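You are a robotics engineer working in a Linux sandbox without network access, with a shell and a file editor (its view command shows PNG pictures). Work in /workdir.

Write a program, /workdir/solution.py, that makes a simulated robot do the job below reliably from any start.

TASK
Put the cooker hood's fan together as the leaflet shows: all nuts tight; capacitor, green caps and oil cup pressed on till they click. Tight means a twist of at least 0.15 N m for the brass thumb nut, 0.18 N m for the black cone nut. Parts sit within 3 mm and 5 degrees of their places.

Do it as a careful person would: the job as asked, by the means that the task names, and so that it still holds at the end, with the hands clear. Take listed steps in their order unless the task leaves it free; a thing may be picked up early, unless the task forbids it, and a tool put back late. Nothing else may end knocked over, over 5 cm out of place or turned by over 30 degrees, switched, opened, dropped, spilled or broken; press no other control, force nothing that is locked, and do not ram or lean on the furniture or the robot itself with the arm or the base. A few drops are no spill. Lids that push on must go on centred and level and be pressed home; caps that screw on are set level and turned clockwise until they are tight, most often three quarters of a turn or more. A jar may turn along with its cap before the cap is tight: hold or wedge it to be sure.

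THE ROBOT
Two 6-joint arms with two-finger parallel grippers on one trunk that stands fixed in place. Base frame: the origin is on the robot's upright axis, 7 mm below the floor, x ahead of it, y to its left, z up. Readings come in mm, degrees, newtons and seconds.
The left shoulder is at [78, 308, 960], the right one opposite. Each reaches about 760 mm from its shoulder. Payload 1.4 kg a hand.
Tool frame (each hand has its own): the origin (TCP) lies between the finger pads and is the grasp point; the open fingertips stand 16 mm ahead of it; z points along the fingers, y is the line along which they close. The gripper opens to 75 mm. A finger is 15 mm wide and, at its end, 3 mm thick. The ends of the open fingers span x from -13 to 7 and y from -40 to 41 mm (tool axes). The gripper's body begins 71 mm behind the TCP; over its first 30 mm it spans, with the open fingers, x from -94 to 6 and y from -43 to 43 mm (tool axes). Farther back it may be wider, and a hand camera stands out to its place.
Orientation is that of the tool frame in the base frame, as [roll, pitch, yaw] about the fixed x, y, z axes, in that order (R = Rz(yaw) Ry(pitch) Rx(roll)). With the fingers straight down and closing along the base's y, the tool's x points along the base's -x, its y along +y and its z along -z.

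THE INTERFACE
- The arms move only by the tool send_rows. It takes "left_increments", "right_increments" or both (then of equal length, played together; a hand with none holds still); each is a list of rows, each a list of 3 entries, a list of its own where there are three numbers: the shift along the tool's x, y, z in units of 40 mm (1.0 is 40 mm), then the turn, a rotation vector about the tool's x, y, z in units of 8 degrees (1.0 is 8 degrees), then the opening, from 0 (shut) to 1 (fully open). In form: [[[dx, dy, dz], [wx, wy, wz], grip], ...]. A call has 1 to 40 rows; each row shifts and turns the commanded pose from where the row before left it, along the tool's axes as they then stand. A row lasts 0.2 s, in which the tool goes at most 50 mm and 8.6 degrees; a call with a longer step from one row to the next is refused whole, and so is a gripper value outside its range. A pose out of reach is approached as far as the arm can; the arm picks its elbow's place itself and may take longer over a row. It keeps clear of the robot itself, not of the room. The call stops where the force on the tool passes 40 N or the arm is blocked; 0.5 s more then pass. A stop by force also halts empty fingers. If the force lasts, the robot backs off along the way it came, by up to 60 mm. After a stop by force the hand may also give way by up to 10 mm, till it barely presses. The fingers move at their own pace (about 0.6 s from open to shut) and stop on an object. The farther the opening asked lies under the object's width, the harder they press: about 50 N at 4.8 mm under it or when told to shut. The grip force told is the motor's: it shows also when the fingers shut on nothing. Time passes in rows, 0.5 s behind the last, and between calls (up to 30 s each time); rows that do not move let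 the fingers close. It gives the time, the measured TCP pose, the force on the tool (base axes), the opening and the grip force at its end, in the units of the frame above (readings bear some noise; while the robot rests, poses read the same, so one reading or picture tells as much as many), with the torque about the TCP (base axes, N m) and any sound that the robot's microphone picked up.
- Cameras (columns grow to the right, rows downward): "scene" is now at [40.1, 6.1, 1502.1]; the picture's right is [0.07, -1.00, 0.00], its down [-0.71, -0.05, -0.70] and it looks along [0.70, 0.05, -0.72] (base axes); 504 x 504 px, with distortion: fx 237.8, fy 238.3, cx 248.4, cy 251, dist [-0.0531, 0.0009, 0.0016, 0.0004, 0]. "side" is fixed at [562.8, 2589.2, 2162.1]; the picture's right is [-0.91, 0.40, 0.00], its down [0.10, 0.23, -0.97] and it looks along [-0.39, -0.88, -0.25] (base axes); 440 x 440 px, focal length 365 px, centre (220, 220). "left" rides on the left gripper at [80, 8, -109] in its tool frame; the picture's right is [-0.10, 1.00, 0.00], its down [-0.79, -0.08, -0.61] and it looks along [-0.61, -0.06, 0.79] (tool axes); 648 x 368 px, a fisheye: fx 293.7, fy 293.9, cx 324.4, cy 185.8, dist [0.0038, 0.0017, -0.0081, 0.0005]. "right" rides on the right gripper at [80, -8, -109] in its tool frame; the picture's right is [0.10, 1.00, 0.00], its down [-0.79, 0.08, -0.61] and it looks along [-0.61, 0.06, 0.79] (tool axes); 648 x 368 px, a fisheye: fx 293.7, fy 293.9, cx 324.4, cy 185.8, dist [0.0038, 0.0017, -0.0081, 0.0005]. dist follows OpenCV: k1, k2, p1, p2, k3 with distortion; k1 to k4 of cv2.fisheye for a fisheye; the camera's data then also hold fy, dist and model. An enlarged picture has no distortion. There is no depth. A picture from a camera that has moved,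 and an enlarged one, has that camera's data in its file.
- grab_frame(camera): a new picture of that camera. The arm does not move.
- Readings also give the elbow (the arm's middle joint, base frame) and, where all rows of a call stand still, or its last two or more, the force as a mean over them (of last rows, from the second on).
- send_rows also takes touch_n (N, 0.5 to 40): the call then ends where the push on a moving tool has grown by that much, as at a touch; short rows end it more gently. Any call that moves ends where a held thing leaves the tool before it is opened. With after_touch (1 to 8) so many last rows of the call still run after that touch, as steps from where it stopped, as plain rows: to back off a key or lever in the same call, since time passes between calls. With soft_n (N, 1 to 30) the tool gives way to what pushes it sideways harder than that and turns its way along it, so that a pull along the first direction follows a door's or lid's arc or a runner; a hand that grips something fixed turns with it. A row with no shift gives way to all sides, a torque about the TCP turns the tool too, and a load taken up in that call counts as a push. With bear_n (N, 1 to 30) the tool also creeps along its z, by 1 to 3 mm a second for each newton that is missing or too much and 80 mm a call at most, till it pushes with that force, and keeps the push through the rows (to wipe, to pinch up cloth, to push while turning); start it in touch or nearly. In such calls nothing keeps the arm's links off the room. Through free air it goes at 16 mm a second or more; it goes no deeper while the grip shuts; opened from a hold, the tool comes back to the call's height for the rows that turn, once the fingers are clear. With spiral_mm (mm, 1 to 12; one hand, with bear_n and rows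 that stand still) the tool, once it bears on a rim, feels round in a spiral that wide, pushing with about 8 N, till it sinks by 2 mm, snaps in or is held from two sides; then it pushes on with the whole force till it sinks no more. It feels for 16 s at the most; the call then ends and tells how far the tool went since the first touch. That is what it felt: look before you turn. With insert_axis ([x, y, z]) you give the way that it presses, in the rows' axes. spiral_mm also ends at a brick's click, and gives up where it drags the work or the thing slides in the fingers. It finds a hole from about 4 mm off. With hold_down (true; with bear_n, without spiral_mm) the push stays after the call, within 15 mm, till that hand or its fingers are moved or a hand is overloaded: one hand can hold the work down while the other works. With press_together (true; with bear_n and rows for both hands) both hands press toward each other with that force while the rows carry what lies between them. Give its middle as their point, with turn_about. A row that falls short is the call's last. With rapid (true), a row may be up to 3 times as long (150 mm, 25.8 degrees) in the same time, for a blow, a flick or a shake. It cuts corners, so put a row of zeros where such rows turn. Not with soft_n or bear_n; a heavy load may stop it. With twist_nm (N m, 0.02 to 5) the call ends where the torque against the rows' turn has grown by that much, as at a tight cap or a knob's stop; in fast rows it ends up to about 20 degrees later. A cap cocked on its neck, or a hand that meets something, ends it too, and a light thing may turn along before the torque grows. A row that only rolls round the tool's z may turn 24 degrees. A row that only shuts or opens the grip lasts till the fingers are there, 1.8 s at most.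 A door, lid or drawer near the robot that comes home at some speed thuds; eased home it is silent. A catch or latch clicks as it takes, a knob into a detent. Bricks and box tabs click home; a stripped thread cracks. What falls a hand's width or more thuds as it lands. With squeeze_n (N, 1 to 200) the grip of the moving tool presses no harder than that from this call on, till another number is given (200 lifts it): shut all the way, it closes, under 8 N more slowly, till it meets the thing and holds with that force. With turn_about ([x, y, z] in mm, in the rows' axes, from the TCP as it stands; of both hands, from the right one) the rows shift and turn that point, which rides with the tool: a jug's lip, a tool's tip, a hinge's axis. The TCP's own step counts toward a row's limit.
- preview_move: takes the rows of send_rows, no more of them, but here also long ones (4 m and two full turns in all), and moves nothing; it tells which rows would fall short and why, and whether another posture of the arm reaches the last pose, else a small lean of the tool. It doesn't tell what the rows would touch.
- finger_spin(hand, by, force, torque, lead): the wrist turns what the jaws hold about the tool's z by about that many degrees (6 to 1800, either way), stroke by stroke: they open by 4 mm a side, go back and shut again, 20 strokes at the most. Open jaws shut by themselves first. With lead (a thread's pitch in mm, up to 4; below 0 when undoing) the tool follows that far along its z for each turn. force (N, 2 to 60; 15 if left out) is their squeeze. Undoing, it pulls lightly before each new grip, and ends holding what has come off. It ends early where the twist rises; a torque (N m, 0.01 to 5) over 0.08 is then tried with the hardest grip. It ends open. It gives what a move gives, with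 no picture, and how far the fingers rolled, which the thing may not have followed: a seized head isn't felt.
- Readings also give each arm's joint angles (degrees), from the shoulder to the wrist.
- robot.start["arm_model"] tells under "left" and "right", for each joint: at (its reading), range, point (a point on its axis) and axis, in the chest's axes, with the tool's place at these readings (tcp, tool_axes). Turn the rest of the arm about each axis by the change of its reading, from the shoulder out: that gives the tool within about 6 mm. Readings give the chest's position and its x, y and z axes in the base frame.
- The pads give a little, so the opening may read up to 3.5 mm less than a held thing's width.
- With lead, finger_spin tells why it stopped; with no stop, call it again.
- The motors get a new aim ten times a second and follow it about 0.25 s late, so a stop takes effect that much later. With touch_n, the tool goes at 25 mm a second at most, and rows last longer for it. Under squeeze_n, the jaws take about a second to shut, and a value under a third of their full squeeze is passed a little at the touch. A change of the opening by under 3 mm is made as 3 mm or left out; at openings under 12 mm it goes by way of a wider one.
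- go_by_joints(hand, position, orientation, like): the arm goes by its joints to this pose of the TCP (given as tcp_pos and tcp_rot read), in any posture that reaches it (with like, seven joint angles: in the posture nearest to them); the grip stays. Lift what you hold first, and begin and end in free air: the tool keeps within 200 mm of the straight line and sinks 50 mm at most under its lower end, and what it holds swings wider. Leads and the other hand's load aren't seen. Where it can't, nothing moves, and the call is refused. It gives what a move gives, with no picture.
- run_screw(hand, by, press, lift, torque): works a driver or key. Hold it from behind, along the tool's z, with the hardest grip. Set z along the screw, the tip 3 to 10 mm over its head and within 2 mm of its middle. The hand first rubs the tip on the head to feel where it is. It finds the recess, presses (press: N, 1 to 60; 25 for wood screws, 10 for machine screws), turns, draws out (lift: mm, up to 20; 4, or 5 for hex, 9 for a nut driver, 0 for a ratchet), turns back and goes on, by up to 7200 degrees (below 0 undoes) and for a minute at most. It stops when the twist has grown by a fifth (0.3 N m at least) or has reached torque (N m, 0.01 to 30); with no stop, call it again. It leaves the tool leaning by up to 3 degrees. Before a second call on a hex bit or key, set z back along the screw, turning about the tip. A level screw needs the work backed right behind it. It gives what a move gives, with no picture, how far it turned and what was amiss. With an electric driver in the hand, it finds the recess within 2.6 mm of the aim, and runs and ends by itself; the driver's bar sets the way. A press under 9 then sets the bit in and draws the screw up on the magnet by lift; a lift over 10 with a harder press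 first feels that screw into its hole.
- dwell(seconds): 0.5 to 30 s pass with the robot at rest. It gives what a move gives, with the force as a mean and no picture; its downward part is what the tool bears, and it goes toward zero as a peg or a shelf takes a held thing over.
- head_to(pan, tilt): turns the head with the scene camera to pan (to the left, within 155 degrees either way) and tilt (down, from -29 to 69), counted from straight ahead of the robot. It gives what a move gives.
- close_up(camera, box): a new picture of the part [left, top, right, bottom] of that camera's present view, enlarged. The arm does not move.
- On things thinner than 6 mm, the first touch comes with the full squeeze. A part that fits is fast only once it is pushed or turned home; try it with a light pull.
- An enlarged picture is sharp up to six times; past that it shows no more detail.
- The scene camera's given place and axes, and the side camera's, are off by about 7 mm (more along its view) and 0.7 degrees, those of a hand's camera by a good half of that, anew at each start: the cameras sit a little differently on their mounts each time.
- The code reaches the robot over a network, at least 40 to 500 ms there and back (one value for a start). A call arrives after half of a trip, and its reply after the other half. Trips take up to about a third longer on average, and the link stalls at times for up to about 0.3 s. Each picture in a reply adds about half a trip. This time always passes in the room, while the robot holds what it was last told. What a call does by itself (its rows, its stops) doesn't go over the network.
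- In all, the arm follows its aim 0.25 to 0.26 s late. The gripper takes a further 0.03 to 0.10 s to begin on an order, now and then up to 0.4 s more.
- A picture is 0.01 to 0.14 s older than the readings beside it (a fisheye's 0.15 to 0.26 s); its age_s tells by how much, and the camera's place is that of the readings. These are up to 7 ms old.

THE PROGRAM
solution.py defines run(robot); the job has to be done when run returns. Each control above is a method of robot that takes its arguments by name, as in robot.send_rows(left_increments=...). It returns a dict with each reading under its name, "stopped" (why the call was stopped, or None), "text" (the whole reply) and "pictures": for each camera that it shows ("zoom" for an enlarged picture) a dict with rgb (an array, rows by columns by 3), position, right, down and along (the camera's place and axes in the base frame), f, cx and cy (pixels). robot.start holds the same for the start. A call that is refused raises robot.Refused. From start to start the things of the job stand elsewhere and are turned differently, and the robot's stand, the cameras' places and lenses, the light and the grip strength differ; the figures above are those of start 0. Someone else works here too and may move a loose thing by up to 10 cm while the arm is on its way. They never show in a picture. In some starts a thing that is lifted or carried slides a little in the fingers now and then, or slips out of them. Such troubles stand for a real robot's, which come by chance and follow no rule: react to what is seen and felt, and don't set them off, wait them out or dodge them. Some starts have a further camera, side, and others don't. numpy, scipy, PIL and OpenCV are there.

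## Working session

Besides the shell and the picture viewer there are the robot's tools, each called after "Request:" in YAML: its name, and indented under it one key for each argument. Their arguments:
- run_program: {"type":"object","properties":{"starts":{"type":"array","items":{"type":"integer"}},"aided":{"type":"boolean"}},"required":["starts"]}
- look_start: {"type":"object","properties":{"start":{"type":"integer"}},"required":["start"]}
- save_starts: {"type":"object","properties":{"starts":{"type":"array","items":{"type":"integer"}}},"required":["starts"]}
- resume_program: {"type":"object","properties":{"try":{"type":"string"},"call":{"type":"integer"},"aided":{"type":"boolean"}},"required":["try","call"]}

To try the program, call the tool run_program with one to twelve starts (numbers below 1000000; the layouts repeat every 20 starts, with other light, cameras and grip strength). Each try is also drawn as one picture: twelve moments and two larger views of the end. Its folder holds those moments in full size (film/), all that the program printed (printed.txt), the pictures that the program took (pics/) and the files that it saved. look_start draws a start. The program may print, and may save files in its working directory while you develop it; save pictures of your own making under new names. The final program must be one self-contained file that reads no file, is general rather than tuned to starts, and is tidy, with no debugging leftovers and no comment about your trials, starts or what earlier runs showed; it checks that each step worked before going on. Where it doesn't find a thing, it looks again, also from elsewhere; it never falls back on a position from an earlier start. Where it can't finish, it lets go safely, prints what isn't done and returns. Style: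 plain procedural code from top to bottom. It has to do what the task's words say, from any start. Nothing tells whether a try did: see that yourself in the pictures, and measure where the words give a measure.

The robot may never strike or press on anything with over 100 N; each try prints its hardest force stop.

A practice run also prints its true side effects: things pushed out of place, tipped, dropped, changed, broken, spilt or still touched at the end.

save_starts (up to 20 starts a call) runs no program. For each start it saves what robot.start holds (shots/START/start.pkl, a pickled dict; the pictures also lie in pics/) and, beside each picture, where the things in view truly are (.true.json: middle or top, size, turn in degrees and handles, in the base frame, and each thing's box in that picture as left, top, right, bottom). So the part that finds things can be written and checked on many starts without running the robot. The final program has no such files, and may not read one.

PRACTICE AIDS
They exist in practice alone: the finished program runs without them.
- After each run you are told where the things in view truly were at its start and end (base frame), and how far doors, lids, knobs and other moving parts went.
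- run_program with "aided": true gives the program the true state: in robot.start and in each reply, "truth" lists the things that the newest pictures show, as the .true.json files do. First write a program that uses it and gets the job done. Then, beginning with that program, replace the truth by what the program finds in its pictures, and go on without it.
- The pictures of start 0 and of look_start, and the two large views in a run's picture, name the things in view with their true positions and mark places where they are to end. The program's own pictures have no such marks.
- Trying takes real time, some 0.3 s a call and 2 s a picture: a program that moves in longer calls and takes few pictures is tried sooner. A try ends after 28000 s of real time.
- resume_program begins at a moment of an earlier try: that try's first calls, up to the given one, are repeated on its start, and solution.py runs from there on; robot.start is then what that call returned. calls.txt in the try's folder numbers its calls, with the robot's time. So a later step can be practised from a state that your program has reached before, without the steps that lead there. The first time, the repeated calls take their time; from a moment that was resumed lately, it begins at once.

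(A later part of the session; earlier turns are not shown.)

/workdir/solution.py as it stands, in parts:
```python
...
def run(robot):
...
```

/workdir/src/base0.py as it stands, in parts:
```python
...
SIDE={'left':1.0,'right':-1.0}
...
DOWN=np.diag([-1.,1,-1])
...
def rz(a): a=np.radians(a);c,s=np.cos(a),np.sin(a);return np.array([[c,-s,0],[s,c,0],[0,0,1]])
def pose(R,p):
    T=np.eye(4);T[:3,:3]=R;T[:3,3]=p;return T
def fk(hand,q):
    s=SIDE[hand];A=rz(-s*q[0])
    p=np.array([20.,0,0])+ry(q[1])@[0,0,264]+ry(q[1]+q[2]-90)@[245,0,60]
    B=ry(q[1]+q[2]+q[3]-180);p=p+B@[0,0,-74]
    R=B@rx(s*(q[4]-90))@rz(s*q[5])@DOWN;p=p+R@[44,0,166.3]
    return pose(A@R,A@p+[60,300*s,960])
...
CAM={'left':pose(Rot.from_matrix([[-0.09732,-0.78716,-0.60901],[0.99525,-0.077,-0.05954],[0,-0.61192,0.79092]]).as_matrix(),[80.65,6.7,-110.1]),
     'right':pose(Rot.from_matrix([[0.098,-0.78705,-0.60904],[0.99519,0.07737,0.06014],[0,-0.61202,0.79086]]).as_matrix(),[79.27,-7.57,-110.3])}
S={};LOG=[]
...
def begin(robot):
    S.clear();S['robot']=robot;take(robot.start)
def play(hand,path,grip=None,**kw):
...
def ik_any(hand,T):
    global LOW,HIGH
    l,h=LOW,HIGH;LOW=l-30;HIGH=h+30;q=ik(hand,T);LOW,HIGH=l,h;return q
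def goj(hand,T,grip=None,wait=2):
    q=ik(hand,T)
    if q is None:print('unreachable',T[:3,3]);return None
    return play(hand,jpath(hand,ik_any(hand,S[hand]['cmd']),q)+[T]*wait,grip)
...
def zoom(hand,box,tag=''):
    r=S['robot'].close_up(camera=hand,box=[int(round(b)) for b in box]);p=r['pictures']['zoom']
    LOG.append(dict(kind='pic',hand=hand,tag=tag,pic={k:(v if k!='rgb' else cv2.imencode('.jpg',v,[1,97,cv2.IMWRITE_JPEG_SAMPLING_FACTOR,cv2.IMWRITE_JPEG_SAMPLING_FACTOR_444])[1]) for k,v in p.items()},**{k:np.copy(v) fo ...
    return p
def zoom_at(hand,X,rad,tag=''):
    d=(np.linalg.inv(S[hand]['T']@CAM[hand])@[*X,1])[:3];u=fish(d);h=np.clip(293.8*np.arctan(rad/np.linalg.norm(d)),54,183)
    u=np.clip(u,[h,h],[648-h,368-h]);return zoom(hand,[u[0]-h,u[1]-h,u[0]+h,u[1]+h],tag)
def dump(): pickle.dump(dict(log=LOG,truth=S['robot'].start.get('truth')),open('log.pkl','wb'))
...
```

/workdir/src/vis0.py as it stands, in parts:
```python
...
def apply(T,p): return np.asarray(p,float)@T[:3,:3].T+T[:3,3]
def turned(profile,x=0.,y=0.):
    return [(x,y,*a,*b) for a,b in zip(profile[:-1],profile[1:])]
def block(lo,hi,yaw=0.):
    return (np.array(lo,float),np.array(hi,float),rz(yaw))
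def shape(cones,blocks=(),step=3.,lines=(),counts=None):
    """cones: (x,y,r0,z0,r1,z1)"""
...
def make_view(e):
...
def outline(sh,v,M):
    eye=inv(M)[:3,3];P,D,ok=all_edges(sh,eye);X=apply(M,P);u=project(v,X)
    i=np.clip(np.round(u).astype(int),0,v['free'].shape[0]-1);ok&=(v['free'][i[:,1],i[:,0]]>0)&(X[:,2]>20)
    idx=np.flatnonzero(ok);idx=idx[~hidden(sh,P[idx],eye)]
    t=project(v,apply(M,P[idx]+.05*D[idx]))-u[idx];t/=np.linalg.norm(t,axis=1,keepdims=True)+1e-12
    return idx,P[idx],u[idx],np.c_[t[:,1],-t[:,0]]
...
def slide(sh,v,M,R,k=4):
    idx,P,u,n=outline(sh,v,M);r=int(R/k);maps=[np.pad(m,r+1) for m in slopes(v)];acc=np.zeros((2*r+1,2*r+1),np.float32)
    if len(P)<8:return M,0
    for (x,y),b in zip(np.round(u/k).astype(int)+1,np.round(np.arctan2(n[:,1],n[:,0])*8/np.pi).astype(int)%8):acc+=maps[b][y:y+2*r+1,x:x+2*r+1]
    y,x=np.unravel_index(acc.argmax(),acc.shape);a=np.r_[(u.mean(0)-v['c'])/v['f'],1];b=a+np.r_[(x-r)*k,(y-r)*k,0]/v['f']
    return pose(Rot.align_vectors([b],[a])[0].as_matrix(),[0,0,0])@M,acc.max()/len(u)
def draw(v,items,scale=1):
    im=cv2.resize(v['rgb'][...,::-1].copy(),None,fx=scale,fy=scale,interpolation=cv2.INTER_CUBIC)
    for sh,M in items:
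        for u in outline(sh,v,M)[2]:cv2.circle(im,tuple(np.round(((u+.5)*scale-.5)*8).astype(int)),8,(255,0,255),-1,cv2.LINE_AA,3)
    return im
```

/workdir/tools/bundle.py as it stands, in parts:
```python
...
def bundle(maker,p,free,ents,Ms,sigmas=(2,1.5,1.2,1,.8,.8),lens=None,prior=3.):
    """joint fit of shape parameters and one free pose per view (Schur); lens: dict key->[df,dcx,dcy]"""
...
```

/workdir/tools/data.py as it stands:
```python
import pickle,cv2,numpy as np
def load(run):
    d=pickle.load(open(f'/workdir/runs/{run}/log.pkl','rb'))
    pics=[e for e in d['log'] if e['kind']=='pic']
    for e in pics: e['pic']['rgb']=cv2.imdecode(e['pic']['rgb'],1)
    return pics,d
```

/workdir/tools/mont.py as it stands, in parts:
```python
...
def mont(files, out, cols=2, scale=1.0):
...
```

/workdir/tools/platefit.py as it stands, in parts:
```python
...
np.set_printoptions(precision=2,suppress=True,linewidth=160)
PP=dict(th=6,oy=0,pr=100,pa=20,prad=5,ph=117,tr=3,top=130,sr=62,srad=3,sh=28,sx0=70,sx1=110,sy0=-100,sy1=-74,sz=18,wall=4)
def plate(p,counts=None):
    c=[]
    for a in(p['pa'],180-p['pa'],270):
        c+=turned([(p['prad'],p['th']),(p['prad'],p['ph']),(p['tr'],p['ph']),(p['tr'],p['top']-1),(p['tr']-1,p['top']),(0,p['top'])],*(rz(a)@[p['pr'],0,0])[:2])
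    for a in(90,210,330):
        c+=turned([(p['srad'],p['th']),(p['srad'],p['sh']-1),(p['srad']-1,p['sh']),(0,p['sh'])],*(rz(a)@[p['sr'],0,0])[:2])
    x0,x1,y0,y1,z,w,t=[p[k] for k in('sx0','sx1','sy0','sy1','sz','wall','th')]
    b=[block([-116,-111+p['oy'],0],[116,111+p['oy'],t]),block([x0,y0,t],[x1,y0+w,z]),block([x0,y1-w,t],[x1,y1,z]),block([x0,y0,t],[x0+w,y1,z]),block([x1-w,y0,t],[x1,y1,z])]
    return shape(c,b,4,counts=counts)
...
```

View /workdir/tmp/a.png

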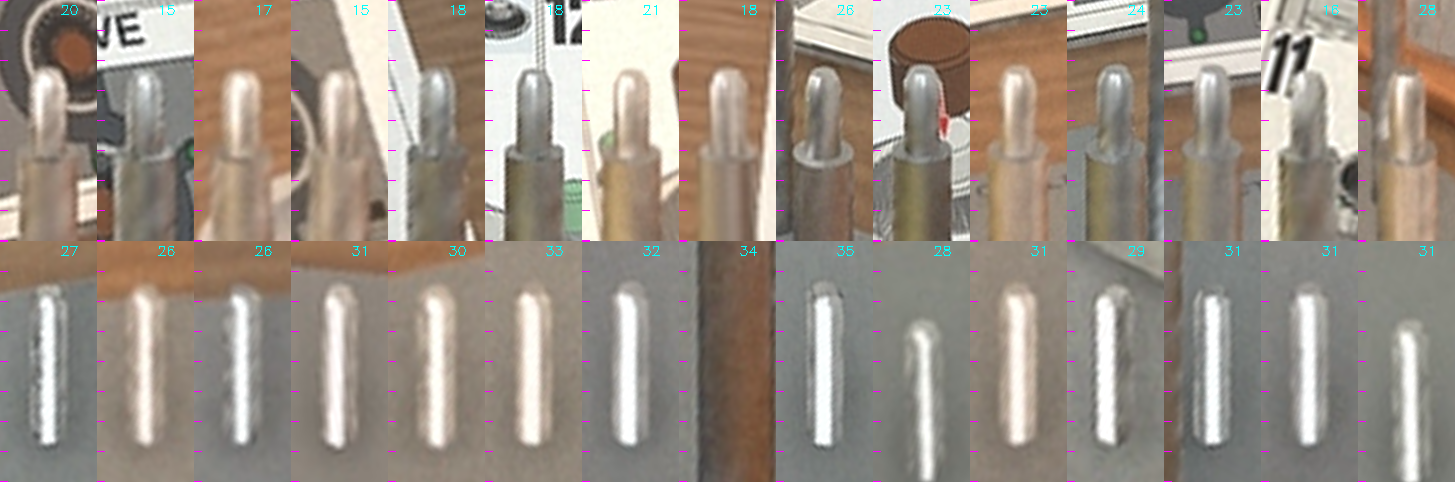

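```bash
cd /workdir; python3 - <<'EOF'
s=open('tools/platefit.py').read()
s=s.replace("PP=dict(th=6,oy=0,pr=100,pa=20,prad=5,ph=117,tr=3,top=130,sr=62,srad=3,sh=28,sx0=70,sx1=110,sy0=-100,sy1=-74,sz=18,wall=4)","PP=dict(th=10,bot=2,hx=116,hy=111,oy=0,pr=100,pa=20,prad=5,ph=116,tr=3,top=130,sr=62,srad=3,sh=36,sx0=70,sx1=110,sy0=-98.3,sy1=-71.7,sz=20,wall=4)")
s=s.replace("block([-116,-111+p['oy'],0],[116,111+p['oy'],t])","block([-p['hx'],-p['hy']+p['oy'],p['bot']],[p['hx'],p['hy']+p['oy'],t])")
open('tools/platefit.py','w').write(s)
EOF
cd tools; python3 platefit.py | tr -d '\n'; echo; cat > t1.py <<'EOF'
from bundle import *
from platefit import plate,PP
F=pickle.load(open('/workdir/tmp/platefit.pkl','rb'));ents=[];Ms=[];lens={};ks=[]
for run in('004_start0','004_start3','004_start5','004_start11'):
    for i,e in enumerate(load(run)[0]):
        e['key']=(run,e['hand']);lens[e['key']]=np.zeros(3);ents.append(e);Ms.append(F[run,i][0]);ks.append((run,i))
free=[k for k in PP if k not in('th','pr','pa')]
p=bundle(plate,PP,free,ents,Ms,(2,1.5,1.2,1,1,1,.8))
pickle.dump((p,dict(zip(ks,Ms))),open('/workdir/tmp/platefit2.pkl','wb'))
p=bundle(plate,p,free,ents,Ms,(1.2,1,1,1,.8,.8),lens)
for k in lens:print(k,lens[k]*1000)
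EOF
python3 t1.py
cat > t3.py <<'EOF'
from bundle import *
from scipy.optimize import least_squares
p,F=pickle.load(open('/workdir/tmp/platefit2.pkl','rb'))
def se3(x):return pose(Rot.from_rotvec(np.radians(x[3:])).as_matrix(),x[:3])
def log(T):return np.r_[T[:3,3],Rot.from_matrix(T[:3,:3]).as_rotvec(degrees=True)]
for run in('004_start0','004_start3'):
    P,d=load(run);t=d['truth'][0];W=pose(rz(t['yaw']),[*t['centre'][:2],t['foot_top_z'][0]])
    for i,e in enumerate(P):
        if i%2:continue
        h=e['hand'];Tt=W@inv(F[run,i])@inv(CAM[h]);v=make_view(e);Tm=v['T']@inv(CAM[h]);qm=ik_any(h,Tm);qt=ik_any(h,Tt)
        print(h[0],np.round(qm).astype(int),np.round(log(inv(Tm)@Tt),1),np.round(qt-qm,1) if qt is not None else None,np.round(ik_any(h,e['cmd'])-qm,1))
EOF
python3 t3.py
```

```text
004_start0 [0.6  0.57 0.61 0.55 0.57 0.61 0.54 0.59 0.51 0.6  0.65 0.61 0.57 0.5  0.57 0.45 0.57 0.6  0.56 0.63 0.57 0.61 0.56 0.6  0.59 0.58 0.57 0.56 0.56 0.55 0.56 0.57]004_start3 [0.54 0.57 0.61 0.57 0.59 0.58 0.56 0.61 0.54 0.58 0.64 0.61 0.55 0.57 0.58 0.66 0.63 0.56 0.61 0.66 0.66 0.63 0.65 0.6  0.61 0.61 0.63 0.63 0.59 0.63 0.61 0.59]004_start5 [0.53 0.57 0.6  0.58 0.51 0.55 0.49 0.51 0.59 0.48 0.52 0.61 0.65 0.6  0.58 0.53 0.59 0.51 0.64 0.61 0.53 0.62 0.63 0.68 0.66 0.62 0.67 0.61 0.59 0.67 0.57 0.62]004_start11 [0.59 0.57 0.58 0.54 0.56 0.47 0.53 0.57 0.52 0.59 0.49 0.58 0.52 0.53 0.58 0.53 0.61 0.62 0.62 0.6  0.62 0.62 0.56 0.58 0.55 0.62 0.6  0.61 0.6  0.58 0.6 0.54]
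0.642 {'th': 10.0, 'bot': 3.01, 'hx': 115.74, 'hy': 110.6, 'oy': -0.11, 'pr': 100.0, 'pa': 20.0, 'prad': 4.94, 'ph': 115.62, 'tr': 2.9, 'top': 128.87, 'sr': 62.04, 'srad': 2.63, 'sh': 34.96, 'sx0': 69.7, 'sx1': 110.27, 'sy0': -98.3, 'sy1': -71.75, 'sz': 20.35, 'wall': 3.84}
0.646 {'th': 10.0, 'bot': 3.04, 'hx': 115.72, 'hy': 110.61, 'oy': -0.12, 'pr': 100.0, 'pa': 20.0, 'prad': 4.94, 'ph': 115.55, 'tr': 2.91, 'top': 128.77, 'sr': 62.04, 'srad': 2.66, 'sh': 34.83, 'sx0': 69.68, 'sx1': 110.23, 'sy0': -98.3, 'sy1': -71.76, 'sz': 20.32, 'wall': 3.84}
('004_start0', 'left') [-1.55 -0.7  -0.59]
('004_start0', 'right') [-3.2   2.51 -0.06]
('004_start3', 'left') [ 0.35 -1.36  0.18]
('004_start3', 'right') [-2.69  1.87  0.44]
('004_start5', 'left') [-1.13 -1.09 -0.86]
('004_start5', 'right') [0.12 2.1  3.19]
('004_start11', 'left') [-3.48 -1.61 -1.36]
('004_start11', 'right') [-1.87  1.32  1.48]
l [  1  -1 127  22  59  51] [-1.2 -2.1 -6.6  1.6 -2.6  0.4] [-0.3 -3.1  2.4 -2.5  0.9  1.1] [ 0.6 -1.3  0.8 -1.5 -1.3  0.6]
l [ 14  35  65  66  73 -49] [-4.9 -3.9 -2.8 -3.2 -1.1 -0.3] [ 1.1 -3.8  5.4 -5.1  1.6  2.3] [-0.2  1.4 -1.2 -1.  -1.3 -1. ]
l [ 36  -5 115  36 101  76] [ 0.8 -6.6 -9.3  3.  -1.6 -1.8] [ 1.3 -2.8  1.8 -2.2  1.6  2.2] [ 0.5  0.7  1.1 -1.5  1.1  0.7]
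l [ 28 -10 124  30  96 -36] [-7.9 -3.3 -9.1 -2.7 -2.  -1.5] [ 2.3 -2.8  1.6 -1.8  2.4  2.9] [ 0.5 -1.   1.2 -1.9  1.1  0.7]
l [ 55  -4 119  41 124  25] [-4.5 -9.3 -9.1  0.2 -2.8 -3. ] [ 2.6 -1.   0.2 -0.6  2.2  4.1] [ 0.3 -1.2  0.8 -1.4  0.9 -1. ]
l [ 32  38  50  80 100 -45] [-8.  -4.5 -4.6 -3.  -1.6 -1.8] [ 1.6 -3.3  5.2 -4.8  1.5  2.7] [ 0.2  1.  -0.9 -0.1  1.   0.6]
l [ 24  30  51  84  93 -49] [-9.2 -4.8 -5.5 -3.4 -1.2 -1.4] [ 1.9 -3.4  4.7 -4.5  1.9  3. ] [-0.5  0.2 -1.6  1.6 -1.  -0.8]
l [ 33  24  74  63 101  -1] [-5.5 -9.1 -5.5 -1.2 -3.4 -1.6] [ 1.8 -2.3  2.8 -3.5  1.8  2.6] [-0.5  1.5 -1.2  1.2 -1.1  0.7]
r [ 13  12  91  50  64 -63] [-0.8  0.  -7.7  1.2 -4.2  1.3] [-2.1 -2.6  3.2 -3.  -4.1  0.9] [ 0.2  1.2  1.1 -1.7 -0.8 -0.7]
r [ 18  24  72  62  67 -39] [ 1.3  0.8 -5.1 -0.6 -4.3  1.5] [-1.8 -3.3  5.  -4.3 -3.8  1.1] [ 0.2  1.6 -1.6  1.3 -0.9 -1. ]
r [33  7 98 44 83 31] [ 7.7  2.  -4.8 -3.3 -0.5  1.8] [-0.6 -3.3  4.6 -3.4 -2.9  1.6] [-0.5 -1.5  1.2 -1.3 -0.8 -1.3]
r [16 15 99 37 57 55] [  7.   -2.1 -11.2  -3.6   1.    0.5] [-1.4 -3.5  4.8 -3.5 -3.6  0.7] [-0.3  1.  -0.9  0.8 -0.9  1. ]
r [ 53  26  82  48 114  34] [11.   1.4  1.8 -2.9  0.5  3. ] [-0.4 -2.9  5.8 -4.5 -2.9  2.1] [ 0.2  1.2 -0.7 -2.   0.9 -1. ]
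r [ 63  30  64  68 118  86] [14.9 -6.   1.8 -0.8  2.8  3. ] [ 0.5 -2.8  6.6 -4.3 -2.7  3.2] [-0.1  1.2 -0.5  0.7  0.9  0.8]
r [35 33 65 55 87 -2] [ 5.8  2.3 -0.8 -2.7 -2.5  2.1] [-1.  -4.1  7.6 -5.8 -3.2  1.4] [-0.1  1.3 -0.6  0.7 -0.7 -0.9]
r [ 60  40  54  69 119  94] [13.6 -8.6  3.  -0.4  3.   3. ] [ 0.3 -3.5  8.3 -5.4 -2.8  3. ] [-0.2  0.7 -1.1  0.9  0.9  1. ]
l [ 12   1 123  22  59  52] [-12.9   0.7  20.3  -1.5  -2.1   4.4] [ 1.6  4.3 -2.3 -2.9  3.4 -2.9] [ 0.3  0.4  0.6 -1.4 -1.2  0.7]
l [ 23  40  55  69  73 -48] [-13.6  -1.2  17.4  -1.6   2.    4.2] [ 3.1  2.4 -1.6 -1.4  3.4 -1.2] [ 0.2  1.5 -1.2  0.6 -0.8 -0.7]
l [ 45  -2 111  36 101  75] [-13.5  -2.2  18.8  -0.9  -2.5   4.8] [-1.2  3.9 -2.  -2.   2.  -5.8] [ 0.2  1.   0.7 -1.   0.8  0.8]
l [ 37  -6 120  29  96 -37] [-13.7  -2.8  17.1  -1.7   1.6   4.8] [ 3.4  4.8 -1.8 -2.4  4.3 -2. ] [ 0.4 -1.   0.9 -1.4  1.   0.8]
l [ 62  -1 116  40 123  23] [-16.   -2.8  17.8  -2.6  -0.7   4.9] [-0.6  5.7 -3.7 -2.   2.5 -5.3] [ 0.2 -1.3  0.9 -1.4  0.8 -1. ]
l [ 41  46  35  85 100 -45] [-16.8   0.1  15.6  -1.4   2.    4.6] [ 2.1  5.6 -6.1  1.2  2.9 -2.4] [ 0.1  2.3 -2.6  2.   0.7  0.7]
l [ 45  13 105  32 106 -50] [-16.   -3.2  15.9  -1.3   2.    4.9] [ 2.7  4.7 -2.1 -1.6  3.7 -2.4] [-0.4 -1.4  0.6 -1.1 -1.  -0.8]
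l [ 47  -1 117  31 108 -10] [-14.3  -2.1  17.2  -2.4   0.7   4.8] [ 1.5  5.7 -3.5 -1.5  3.3 -3.3] [ 0.3 -1.4  0.9 -1.4  1.  -1. ]
r [ 39  39  51  76 100  -5] [ 5.  -5.6 -0.9 -0.1  0.8 -0.8] [-0.7 -0.5  0.7  0.5 -0.2 -1.3] [-0.   1.3 -1.   1.3  1.3 -0.7]
r [ 43   1 114  34 105 -34] [ 7.2 -4.5 -0.1 -0.8  0.8 -1.1] [-1.4 -0.2 -0.1  1.1 -0.9 -2. ] [ 0.3 -1.5  0.9 -1.6  1.1  0.5]
r [ 35  40  38  86  97 -67] [ 3.  -3.6 -1.5 -1.   0.7 -0.9] [-0.4  4.2 -8.3  5.3  0.2 -1.1] [-0.4  1.3 -0.2  1.2 -1.1 -0.6]
r [ 44  27  63  75 107 -52] [ 5.4 -3.7 -0.1 -1.1  0.8 -0.8] [-0.9  1.3 -2.5  2.3 -0.2 -1.3] [ 0.4 -1.6 -0.3  0.4  1.1 -0.7]
r [ 49  27  74  62 113  61] [ 3.  -8.1  0.4  0.4 -0.3 -1.1] [ 0.  -1.6  2.8 -1.   0.4 -1. ] [ 0.2  1.1 -1.   1.4  1.3  0.9]
r [ 26  -9 113  45  81  28] [ 3.5 -8.9 -0.9  0.4  0.5 -0.5] [-1.2 -0.7  1.2  0.4 -0.6 -1.7] [ 0.5 -1.4  1.5 -1.7  1.1  0.8]
r [  6   2 114  38  55  50] [ 1.7 -6.4 -0.7  0.4 -0.  -0.5] [-0.4 -0.6  1.2 -0.   0.1 -1.1] [-0.6  0.9 -1.1  1.2 -1.1  0.7]
r [ 41  46  38  84 103  72] [ 3.8 -6.3 -0.7  0.4 -0.6 -1.2] [ 0.5 -2.5  4.7 -1.8  0.9 -0.6] [-0.5  0.9  0.3  0.5 -0.9  0.9]
```

```bash
cd /workdir/tools; cat > t3.py <<'EOF'
from bundle import *
from scipy.optimize import least_squares
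p,F=pickle.load(open('/workdir/tmp/platefit2.pkl','rb'))
def se3(x):return pose(Rot.from_rotvec(np.radians(x[3:])).as_matrix(),x[:3])
def log(T):return np.r_[T[:3,3],Rot.from_matrix(T[:3,:3]).as_rotvec(degrees=True)]
def grav(q):
    s=lambda a:np.sin(np.radians(a));th=q[1]+q[2]+q[3]-180
    t4=-s(th)*np.cos(np.radians(q[4]-90));t3=s(q[1]+q[2]-13.76);t2=s(q[1]);t5=s(q[4]-90)*np.cos(np.radians(th))
    return np.array([0,t2+.6*t3+.15*t4,t3+.25*t4,t4,t5,0])
for run in('004_start0','004_start3','004_start5','004_start11'):
    P,d=load(run);t=d['truth'][0];W=pose(rz(t['yaw']),[*t['centre'][:2],t['foot_top_z'][0]])
    for h in SIDE:
        D=[]
        for i,e in enumerate(P):
            if e['hand']!=h:continue
            pc=e['pic'];T=pose(Rot.from_matrix(np.array([pc['right'],pc['down'],pc['along']]).T).as_matrix(),pc['position']);qm=ik_any(h,T@inv(CAM[h]));D.append((qm,ik_any(h,e['cmd'])-qm,F[run,i]))
        for name,pr in(('off+cam',[2]*6+[3]*3+[.4]*3+[1e-3]*6+[1e-3]*6+[.3,.3,.3,1e-3,1e-3,.3]),('+sag',[2]*6+[3]*3+[.4]*3+[1e-3]*6+[1]*6+[.3,.3,.3,1e-3,1e-3,.3]),('+lash',[2]*6+[3]*3+[.4]*3+[.5]*6+[1]*6+[.3,.3,.3,1e-3,1e-3,.3]),('+base',[2]*6+[3]*3+[.4]*3+[.5]*6+[1]*6+[5,5,5,1,1,.3])):
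            def res(x):
                return np.array([log(inv(W@se3(x[24:]))@fk(h,q+x[:6]+x[12:18]*np.tanh(dq*[8,3,3,3,3,3])+x[18:24]*grav(q))@CAM[h]@se3(x[6:12])@M) for q,dq,M in D])
            r=least_squares(lambda x:np.r_[(res(x)/[.5,.5,.5,.15,.15,.15]).ravel(),x/pr],np.zeros(30),loss='soft_l1',f_scale=2,x_scale=pr)
            print(run[4:],h[0],name,np.median(np.abs(res(r.x)),0)*1.48,round(r.cost,1))
            if name in('+lash',):print('     off',r.x[:6],'cam',r.x[6:12],'\n     lash',r.x[12:18],'sag',r.x[19:23])
            if name=='+base':print('     base',r.x[24:])
EOF
python3 t3.py
```

```text
start0 l off+cam [1.26 0.54 0.9  0.17 0.18 0.12] 164.6
start0 l +sag [1.11 0.8  0.63 0.51 0.2  0.12] 135.2
start0 l +lash [0.44 0.54 0.42 0.35 0.2  0.11] 105.2
     off [ 0.63 -2.46  2.45 -3.88  0.94  1.22] cam [-2.5   4.7  -2.76 -0.02  0.15  0.17] 
     lash [-0.18 -0.03 -0.03 -0.09 -0.16 -0.08] sag [ 1.05 -0.24  0.27 -0.39]
start0 l +base [0.27 0.29 0.32 0.06 0.07 0.05] 43.9
     base [ 1.08  9.11 -7.26 -0.87 -0.02 -0.06]
start0 r off+cam [1.32 0.68 1.02 0.44 0.21 0.2 ] 245.2
start0 r +sag [0.96 1.06 0.97 0.59 0.3  0.14] 203.5
start0 r +lash [0.89 0.52 1.03 0.59 0.32 0.25] 178.8
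     off [-1.63 -3.27  2.36 -2.74 -4.74  0.03] cam [-1.76 -2.88 -3.15 -0.51 -0.46 -0.22] 
     lash [-0.16 -0.03  0.04  0.01 -0.11  0.03] sag [ 1.5   0.67 -0.51 -0.76]
start0 r +base [0.59 0.26 0.29 0.07 0.1  0.07] 33.1
     base [-8.85  4.84 -1.9  -1.41  0.88 -0.08]
start3 l off+cam [1.35 0.75 1.06 0.27 0.19 0.2 ] 122.5
start3 l +sag [1.1  0.88 0.96 0.17 0.18 0.21] 111.8
start3 l +lash [0.38 0.33 0.44 0.11 0.13 0.23] 62.3
     off [ 0.75  0.52 -0.75 -0.31  2.19 -4.8 ] cam [-2.58  2.21 20.32 -0.14 -0.12  0.19] 
     lash [-0.21 -0.07  0.15  0.11 -0.12 -0.13] sag [-0.01  0.78 -0.35  0.67]
start3 l +base [0.39 0.31 0.24 0.06 0.07 0.07] 28.1
     base [-7.45 -3.7  -4.7  -0.98 -0.12 -0.09]
start3 r off+cam [0.71 0.43 0.57 0.13 0.17 0.14] 60.8
start3 r +sag [0.73 0.46 0.82 0.07 0.14 0.16] 55.0
start3 r +lash [0.44 0.34 0.38 0.06 0.14 0.06] 22.4
     off [-0.03  0.4  -1.82  0.95  0.52 -0.79] cam [-4.33 -1.99 -3.2  -0.25  0.29  0.39] 
     lash [-0.14 -0.08 -0.03 -0.06 -0.09 -0.1 ] sag [ 0.13  1.24  0.08 -0.05]
start3 r +base [0.35 0.28 0.24 0.05 0.05 0.05] 14.9
     base [-1.84 -6.09 -0.56 -0.49  0.19 -0.15]
start5 l off+cam [0.62 0.67 1.13 0.13 0.21 0.19] 114.5
start5 l +sag [0.64 0.76 0.42 0.32 0.22 0.19] 88.0
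start5 l +lash [0.79 0.62 0.76 0.26 0.19 0.12] 76.4
     off [ 0.24 -1.57  2.22 -2.41  0.03  2.74] cam [ 1.34 -2.1  -1.    0.2   0.32  0.05] 
     lash [-0.12 -0.04 -0.01 -0.05 -0.09 -0.06] sag [ 1.01 -0.59  0.71  0.06]
start5 l +base [0.5  0.35 0.65 0.14 0.09 0.1 ] 41.0
     base [-0.99 -4.26 -3.38  0.62 -0.26 -0.05]
start5 r off+cam [0.37 0.45 0.79 0.15 0.18 0.17] 96.5
start5 r +sag [0.43 0.52 0.78 0.24 0.12 0.17] 82.8
start5 r +lash [0.3  0.32 0.81 0.18 0.16 0.13] 55.1
     off [ 0.48 -0.81  0.59 -1.66  0.84  0.17] cam [ 0.5   2.34 -0.98 -0.07 -0.31 -0.25] 
     lash [-0.17 -0.07 -0.08 -0.06 -0.12 -0.17] sag [ 0.45  0.48  0.24 -0.39]
start5 r +base [0.3  0.41 0.28 0.05 0.07 0.06] 24.4
     base [ 2.64 -0.7  -1.42  0.65 -0.52 -0.06]
start11 l off+cam [0.92 0.67 0.77 0.19 0.13 0.24] 89.7
start11 l +sag [1.04 0.65 0.92 0.18 0.16 0.22] 80.7
start11 l +lash [0.46 0.37 0.54 0.15 0.1  0.14] 39.8
     off [-0.91  0.26  0.67  0.86 -1.59 -1.99] cam [-1.58  0.26  7.08 -0.06 -0.06  0.12] 
     lash [-0.2  -0.11  0.01  0.03 -0.15 -0.07] sag [ 0.04 -0.44  0.37  0.14]
start11 l +base [0.36 0.31 0.28 0.05 0.08 0.05] 20.3
     base [ 0.23 -5.13 -3.45 -0.87 -0.36  0.06]
start11 r off+cam [0.59 0.35 1.14 0.2  0.18 0.29] 148.0
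start11 r +sag [0.35 0.61 0.73 0.39 0.25 0.32] 105.0
start11 r +lash [0.37 0.42 0.31 0.34 0.31 0.14] 84.7
     off [ 1.23 -2.76  2.54 -3.44  2.14  1.38] cam [-0.47 -3.54  4.32 -0.36  0.12  0.19] 
     lash [-0.05 -0.05 -0.01 -0.03 -0.01 -0.22] sag [ 1.26 -0.34  0.14 -0.27]
start11 r +base [0.4  0.32 0.27 0.06 0.06 0.05] 20.2
     base [-3.82  6.26 -4.78 -0.82 -0.17 -0.01]
```

```bash
cd /workdir
python3 - <<'EOF'
import sys;sys.path.insert(0,'tools')
from data import *;from mont import mont
P,d=load('005_start0')
def crop(i,cx,cy,h):
    im=P[i]['pic']['rgb'][...,::-1];k=648/196;cx=(cx%196)*k;cy=(cy%196)*k;h*=k
    M=np.array([[200/h,0,200-cx*200/h],[0,200/h,200-cy*200/h]]);return cv2.warpAffine(im.copy(),M,(400,400),flags=cv2.INTER_CUBIC)
mont([crop(2,467,105,38),crop(4,876,104,52),crop(6,1277,72,58),crop(22,853,475,68),crop(29,485,685,64),crop(52,1465,1060,75),crop(55,292,1262,72),crop(59,1075,1252,58),crop(44,1667,925,60),crop(17,1690,300,42),crop(13,865,288,26),crop(47,502,1060,26)],'tmp/a.png',4)
EOF
```

```text
(no output)
```

View /workdir/tmp/a.png

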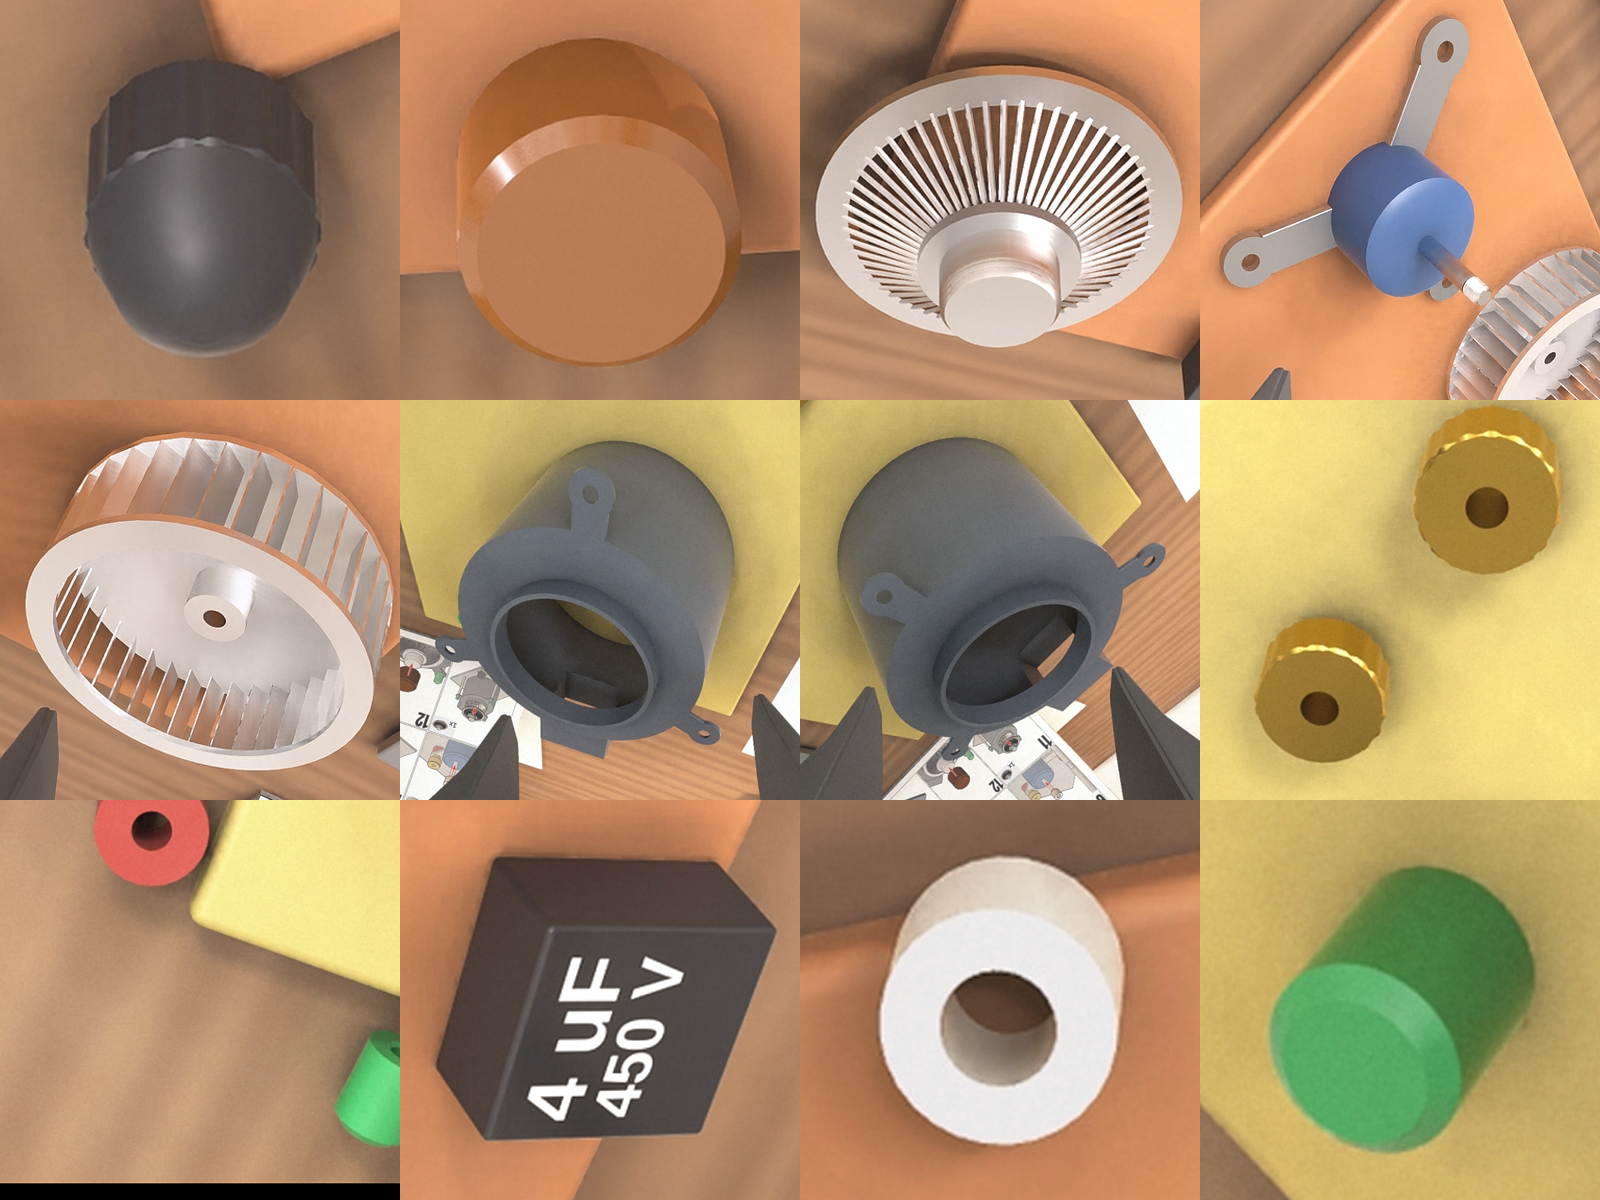

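```bash
cd /workdir/tools; cat > calib0.py <<'EOF'
from bundle import *
from scipy.optimize import least_squares
def se3(x):return pose(Rot.from_rotvec(np.radians(x[3:])).as_matrix(),x[:3])
def log(T):return np.r_[T[:3,3],Rot.from_matrix(T[:3,:3]).as_rotvec(degrees=True)]
def grav(q):
    s=lambda a:np.sin(np.radians(a));th=q[1]+q[2]+q[3]-180
    t4=-s(th)*np.cos(np.radians(q[4]-90));t3=s(q[1]+q[2]-13.76);t2=s(q[1]);t5=s(q[4]-90)*np.cos(np.radians(th))
    return np.array([0,t2+.6*t3+.15*t4,t3+.25*t4,t4,t5,0])
def qs(e):
    h=e['hand'];pc=e['pic'];T=pose(Rot.from_matrix(np.array([pc['right'],pc['down'],pc['along']]).T).as_matrix(),pc['position']);qm=ik_any(h,T@inv(CAM[h]));return qm,ik_any(h,e['cmd'])-qm
def tool(h,x,q,dq):return se3(x[24:])@fk(h,q+x[:6]+x[12:18]*np.tanh(dq*[8,3,3,3,3,3])+x[18:24]*grav(q))
def cam(h,x,q,dq):return tool(h,x,q,dq)@CAM[h]@se3(x[6:12])
if __name__=='__main__':
  p,F=pickle.load(open('/workdir/tmp/platefit2.pkl','rb'));out={}
  for run in('004_start0','004_start3','004_start5','004_start11'):
    P,d=load(run);t=d['truth'][0];W=pose(rz(t['yaw']),[*t['centre'][:2],t['foot_top_z'][0]])
    for h in SIDE:
        D=[(*qs(e),F[run,i]) for i,e in enumerate(P) if e['hand']==h];pr=np.array([2]*6+[3,3,10]+[.4]*3+[.2]*6+[.6]*6+[20,20,20,1,1,1])
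        r=least_squares(lambda x:np.r_[(np.array([log(inv(W)@cam(h,x,q,dq)@M) for q,dq,M in D])/[.4,.4,.4,.08,.08,.08]).ravel(),x/pr],np.zeros(30),x_scale=pr)
        out[run,h]=r.x;print(run,h,r.x[:6],r.x[6:12],r.x[12:18],r.x[19:23],apply(se3(r.x[24:]),[60,300*SIDE[h],900])-[60,300*SIDE[h],900],r.x[27:])
  pickle.dump(out,open('/workdir/tmp/cal.pkl','wb'))
EOF
python3 calib0.py | sed 's/  */ /g'
cat > t4.py <<'EOF'
from calib0 import *
CAL=pickle.load(open('/workdir/tmp/cal.pkl','rb'));P,d=load('005_start0')
def ring(p,c=None):return shape(turned([(p['hole'],0),(p['r'],0),(p['r'],p['h']),(p['hole'],p['h']),(p['hole'],0)]),step=1.5,counts=c)
def cap(p,c=None):return shape(turned([(0,0),(p['r'],0),(p['r'],p['z1']),(p['r2'],p['h']),(0,p['h'])]),step=1.5,counts=c)
def nut(p,c=None):return shape(turned([(p['hole'],0),(7,0),(7,p['z0']),(p['r'],p['z0']),(p['r'],p['z1']),(p['r2'],18),(p['hole'],18),(p['hole'],0)]),step=1.5,counts=c)
def box(p,c=None):return shape([],[block([-p['a'],-p['b'],0],[p['a'],p['b'],p['h']])],step=1.5,counts=c)
def guard(p,c=None):return shape(turned([(p['r1'],p['z0']),(p['r'],p['z0']),(p['r'],p['z1']),(p['r1'],p['z1']),(p['r2'],p['z2']),(p['r2'],p['z3']),(p['r3'],p['z3']),(p['r3'],p['z4']),(p['r4'],p['h']),(0,p['h'])]),counts=c)
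def imp(p,c=None):return shape(turned([(0,0),(p['r'],0),(p['r'],p['z0']),(p['r'],p['z1']),(p['r'],p['h']),(p['r1'],p['h']),(p['r1'],p['z1'])])+turned([(p['r2'],p['z0']),(p['r2'],p['z2']),(p['hole'],p['z2'])]),counts=c)
def motor(p,c=None):
    C=turned([(p['r'],0),(p['r'],p['z1']),(p['r1'],p['z2']),(p['rs'],p['z2']),(p['rs'],p['z3']),(p['rt'],p['z3']),(p['rt'],p['h']-1),(p['rt']-1,p['h']),(0,p['h'])]);B=[]
    for a in(90,210,330):C+=turned([(p['hole'],0),(p['re'],0),(p['re'],p['t']),(p['hole'],p['t']),(p['hole'],0)],*(rz(a)@[p['R'],0,0])[:2]);B.append(block([15,-p['w'],0],[56,p['w'],p['t']],a))
    return shape(C,B,2,counts=c)
def housing(p,c=None):
    C=turned([(p['r'],0),(p['r'],p['z1']),(p['r1'],p['z1']),(p['r1'],p['h']),(p['r2'],p['h']),(p['r2'],p['z0'])]);B=[block([-p['dw'],60,p['dz']],[p['dw'],p['dy'],p['dt']])]
    for a in(20,160,270):C+=turned([(p['hole'],p['e0']),(p['re'],p['e0']),(p['re'],p['e1']),(p['hole'],p['e1']),(p['hole'],p['e0'])],*(rz(a)@[p['R'],0,0])[:2]);B.append(block([70,-p['w'],p['e0']],[94,p['w'],p['e1']],a))
    return shape(C,B,3,counts=c)
J=[('mount',ring,dict(hole=3.5,r=10,h=12),[48,49,50],[396,344,757],0),('spacer',ring,dict(hole=4.4,r=9,h=12),[12,13,14],[420,-320,757],0),('cap',cap,dict(r=8,z1=16.5,r2=6.5,h=18),[45,46,47],[638,298,757],0),
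('nut',nut,dict(hole=3.3,z0=8,r=11.5,z1=17,r2=10.5),[57,58,59],[380,442,757],0),('cup',cap,dict(r=20,z1=21.5,r2=17.5,h=24),[3,4,5],None,0),('box',box,dict(a=16,b=15,h=18),[15,16,17],None,None),
('guard',guard,dict(r=55,z0=10,z1=14,r1=45,r2=22,z2=24,z3=28,r3=15,z4=41,r4=14,h=42),range(6,12),[686,-360,757],0),
('imp',imp,dict(r=64,z0=3,z1=39,h=42,r1=52,r2=11,z2=18,hole=4.3),range(24,30),[618,-148,757],0),
('motor',motor,dict(r=22,z1=32,r1=20,z2=34,rs=4,z3=65,rt=3,h=73,hole=4,re=11,t=4,R=62,w=8),range(18,24),np.array([473,-179,757])-rz(-84)@[0,15.5,0],-84),
('housing',housing,dict(r=75,z1=110,r1=53,h=122,r2=49,z0=106,dw=25,dy=108,dz=60,dt=110,hole=4,re=10.5,e0=106,e1=110,R=100,w=7),range(51,57),[526,424,757],-84)]
ims=[]
for name,mk,p,ids,X,yaw in J:
    ents=[P[i] for i in ids];Ms=[];sh=mk(p);Cs=[]
    for e in ents:
        v=make_view(e);C=cam(e['hand'],CAL['004_start0',e['hand']],*qs(e));Cs.append(C)
        if X is None:
            u=np.array({'cup':[88,75],'box':[78,108]}[name])*648/196;dd=C[:3,:3]@np.r_[(u-v['c'])/v['f'],1];X=C[:3,3]+dd*(767-C[2,3])/dd[2]-[0,0,10]
        M=max((slide(sh,v,inv(C)@pose(rz(y),X),50) for y in([yaw] if yaw is not None else range(40,130,3))),key=lambda r:r[1])[0];Ms.append(fit(sh,v,M,(5,3,2))[0])
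    print(name,end=' ');p=bundle(mk,p,[k for k in p if k not in(('R',) if 'R' in p else ('r','a'))],ents,Ms,(5,4,3,3,2,2,1.5,1.2,1,1,.8,.8),prior=1)
    Ws=np.array([log(C@M) for C,M in zip(Cs,Ms)]);print('   at',Ws[:,:3].mean(0),Ws[:,:3].std(0),'dist',np.mean([M[2,3] for M in Ms]).round())
    v=make_view(ents[1]);sh=mk(p);u=outline(sh,v,Ms[1])[2];im=draw(v,[(sh,Ms[1])],2);c=(u.min(0)+u.max(0));h=np.ptp(u,axis=0).max()*1.1
    ims.append(cv2.resize(cv2.getRectSubPix(im,(int(2*h),int(2*h)),tuple(c)),(360,360),interpolation=cv2.INTER_AREA))
mont(ims,'/workdir/tmp/a.png',5)
EOF
python3 t4.py
cd ..; cat src/base0.py > solution.py; cat >> solution.py <<'EOF'
def run(robot):
    begin(robot)
    for hand in SIDE: goj(hand,fk(hand,np.array([-5,0,80,70,90,0.])))
    for g in (1,.6,.27,0):
        for hand in SIDE:
            play(hand,[S[hand]['cmd']],g);zoom(hand,[214,90,434,310],'fingers')
    for spin,g in ((0,1),(90,1),(90,.2),(45,1)):
        T=pose(rz(30+spin)@DOWN,[330,-120,980]);goj('right',T,g)
        q=np.array([35,-15,125,-45,115,0.]);goj('left',fk('left',q),1,wait=3);zoom_at('left',[330,-120,1060],150,'grip')
        r=robot.close_up(camera='scene',box=[230,230,420,420]);LOG.append(dict(kind='scene',pic=r['pictures']['zoom'],T=S['right']['T'],cmd=S['right']['cmd']))
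    dump()
EOF
```

```text
004_start0 left [ 0.1 0.89 0.36 -3.93 0.72 1.41] [-0.29 1.99 3.13 0.12 -0.02 -0.07] [-0.18 -0.08 -0.07 -0.09 -0.17 -0.11] [ 0.02 -0.11 0.64 -0.42] [-15.29 0.87 4.17] [ 0.06 -0.9 -0.01]
004_start0 right [-1.19 0.2 0.44 -2.3 -4.99 1.65] [-2.15 -1.75 -0.82 -0.24 -0.32 -0.06] [-0.15 -0.02 -0. -0.05 -0.06 -0.05] [ 0.47 -0.22 0.1 -0.35] [-8.84 -8.28 -3.33] [-0.83 -1.46 -0.16]
004_start3 left [-0.23 0.53 0.75 -0.41 1.93 -4.07] [-2.3 1.11 21.4 -0.15 -0.2 0.16] [-0.19 -0.05 0.07 0.02 -0.1 -0.13] [ 0.33 0.15 0.2 -0.55] [ 0.5 -8.4 0.05] [-0.12 -1.41 -0.25]
004_start3 right [ 0.26 -0.24 -0.75 1.21 0.33 -0.31] [-4.51 -0.92 -5.08 -0.26 0.31 0.45] [-0.15 -0.08 -0.02 -0.08 -0.11 -0.1 ] [ 0.4 0.66 0.1 -0.33] [ 6.54 -2.14 -4. ] [-0.2 -0.5 0.22]
004_start5 left [-0.11 0.04 0.6 -1.97 -0.02 2.89] [ 2.13 -3.86 3.23 0.31 0.25 -0.06] [-0.11 -0.03 -0.01 -0.07 -0.08 -0.05] [ 0.33 -0.15 0.32 -0.17] [-7.44 0.89 0.19] [-0.13 -0.64 -0.01]
004_start5 right [ 0.38 0.39 0.13 -1.48 0.53 0.85] [-0.61 0.7 0.68 -0.09 -0.19 -0.07] [-0.2 -0.05 0.03 0.03 -0.15 -0.14] [ 0.1 0.2 0.23 -0.54] [-1.94 -3.2 0.94] [-0.33 -0.91 0.22]
004_start11 left [-0.87 0.75 0.72 0.91 -1.82 -1.34] [-0.74 0.07 7.87 -0.01 -0.15 -0.01] [-0.17 -0.08 0.04 0.03 -0.13 -0.08] [ 0.24 -0.33 0.62 -0.71] [ 2.45 -0.18 -0.91] [-0.03 -1.29 -0.08]
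004_start11 right [ 0.81 0.63 0.19 -3.19 1.97 1.31] [-1.44 -3.69 9.16 -0.07 0.23 0.31] [-0.17 -0.03 -0.02 -0.05 -0.11 -0.14] [ 0.18 -0.04 0.28 -0.36] [-11.13 -3.5 0.82] [ 0.12 -1.03 0.25]
mount 0.863 {'hole': 3.54, 'r': 10.0, 'h': 11.75}
   at [394.43 345.12 755.66] [0.98 0.14 0.23] dist 287.0
spacer 0.872 {'hole': 4.41, 'r': 9.0, 'h': 11.7}
   at [ 417.48 -321.36  757.74] [0.95 0.62 0.05] dist 278.0
cap 0.734 {'r': 8.0, 'z1': 16.74, 'r2': 6.07, 'h': 19.14}
   at [638.76 298.18 754.65] [3.12 1.93 3.98] dist 309.0
nut 0.631 {'hole': 3.45, 'z0': 6.64, 'r': 11.5, 'z1': 17.9, 'r2': 11.46}
   at [381.34 441.95 744.59] [2.76 2.85 0.72] dist 301.0
cup 0.366 {'r': 20.0, 'z1': 12.74, 'r2': 19.68, 'h': 14.44}
   at [ 539.8  -389.32  771.12] [0.88 0.88 0.71] dist 286.0
box 0.874 {'a': 16.0, 'b': 17.02, 'h': 17.49}
   at [ 713.75 -245.43  754.05] [0.53 2.13 1.54] dist 326.0
guard 0.677 {'r': 55.0, 'z0': 8.55, 'z1': 11.6, 'r1': 45.4, 'r2': 24.48, 'z2': 27.59, 'z3': 27.58, 'r3': 17.87, 'z4': 41.19, 'r4': 16.47, 'h': 42.64}
   at [ 686.61 -361.67  755.61] [0.38 0.5  0.36] dist 338.0
imp 0.125 {'r': 64.0, 'z0': -0.03, 'z1': 40.94, 'h': 40.94, 'r1': 53.64, 'r2': 12.22, 'z2': 15.94, 'hole': 4.46}
   at [ 624.2  -145.74  749.5 ] [4.06 2.58 2.08] dist 334.0
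motor 0.707 {'r': 25.93, 'z1': 30.75, 'r1': 25.93, 'z2': 30.76, 'rs': 3.94, 'z3': 64.34, 'rt': 3.96, 'h': 72.85, 'hole': 3.74, 're': 10.99, 't': 3.66, 'R': 62.0, 'w': 8.85}
   at [ 456.49 -181.54  756.38] [1.16 0.65 0.39] dist 302.0
housing 0.606 {'r': 80.97, 'z1': 107.67, 'r1': 53.04, 'h': 121.76, 'r2': 49.84, 'z0': 104.84, 'dw': 27.52, 'dy': 114.54, 'dz': 66.44, 'dt': 104.96, 'hole': 3.9, 're': 11.0, 'e0': 107.65, 'e1': 107.63, 'R': 100.0, 'w': 8.93}
   at [527.62 426.28 756.45] [0.39 0.37 0.38] dist 357.0
```

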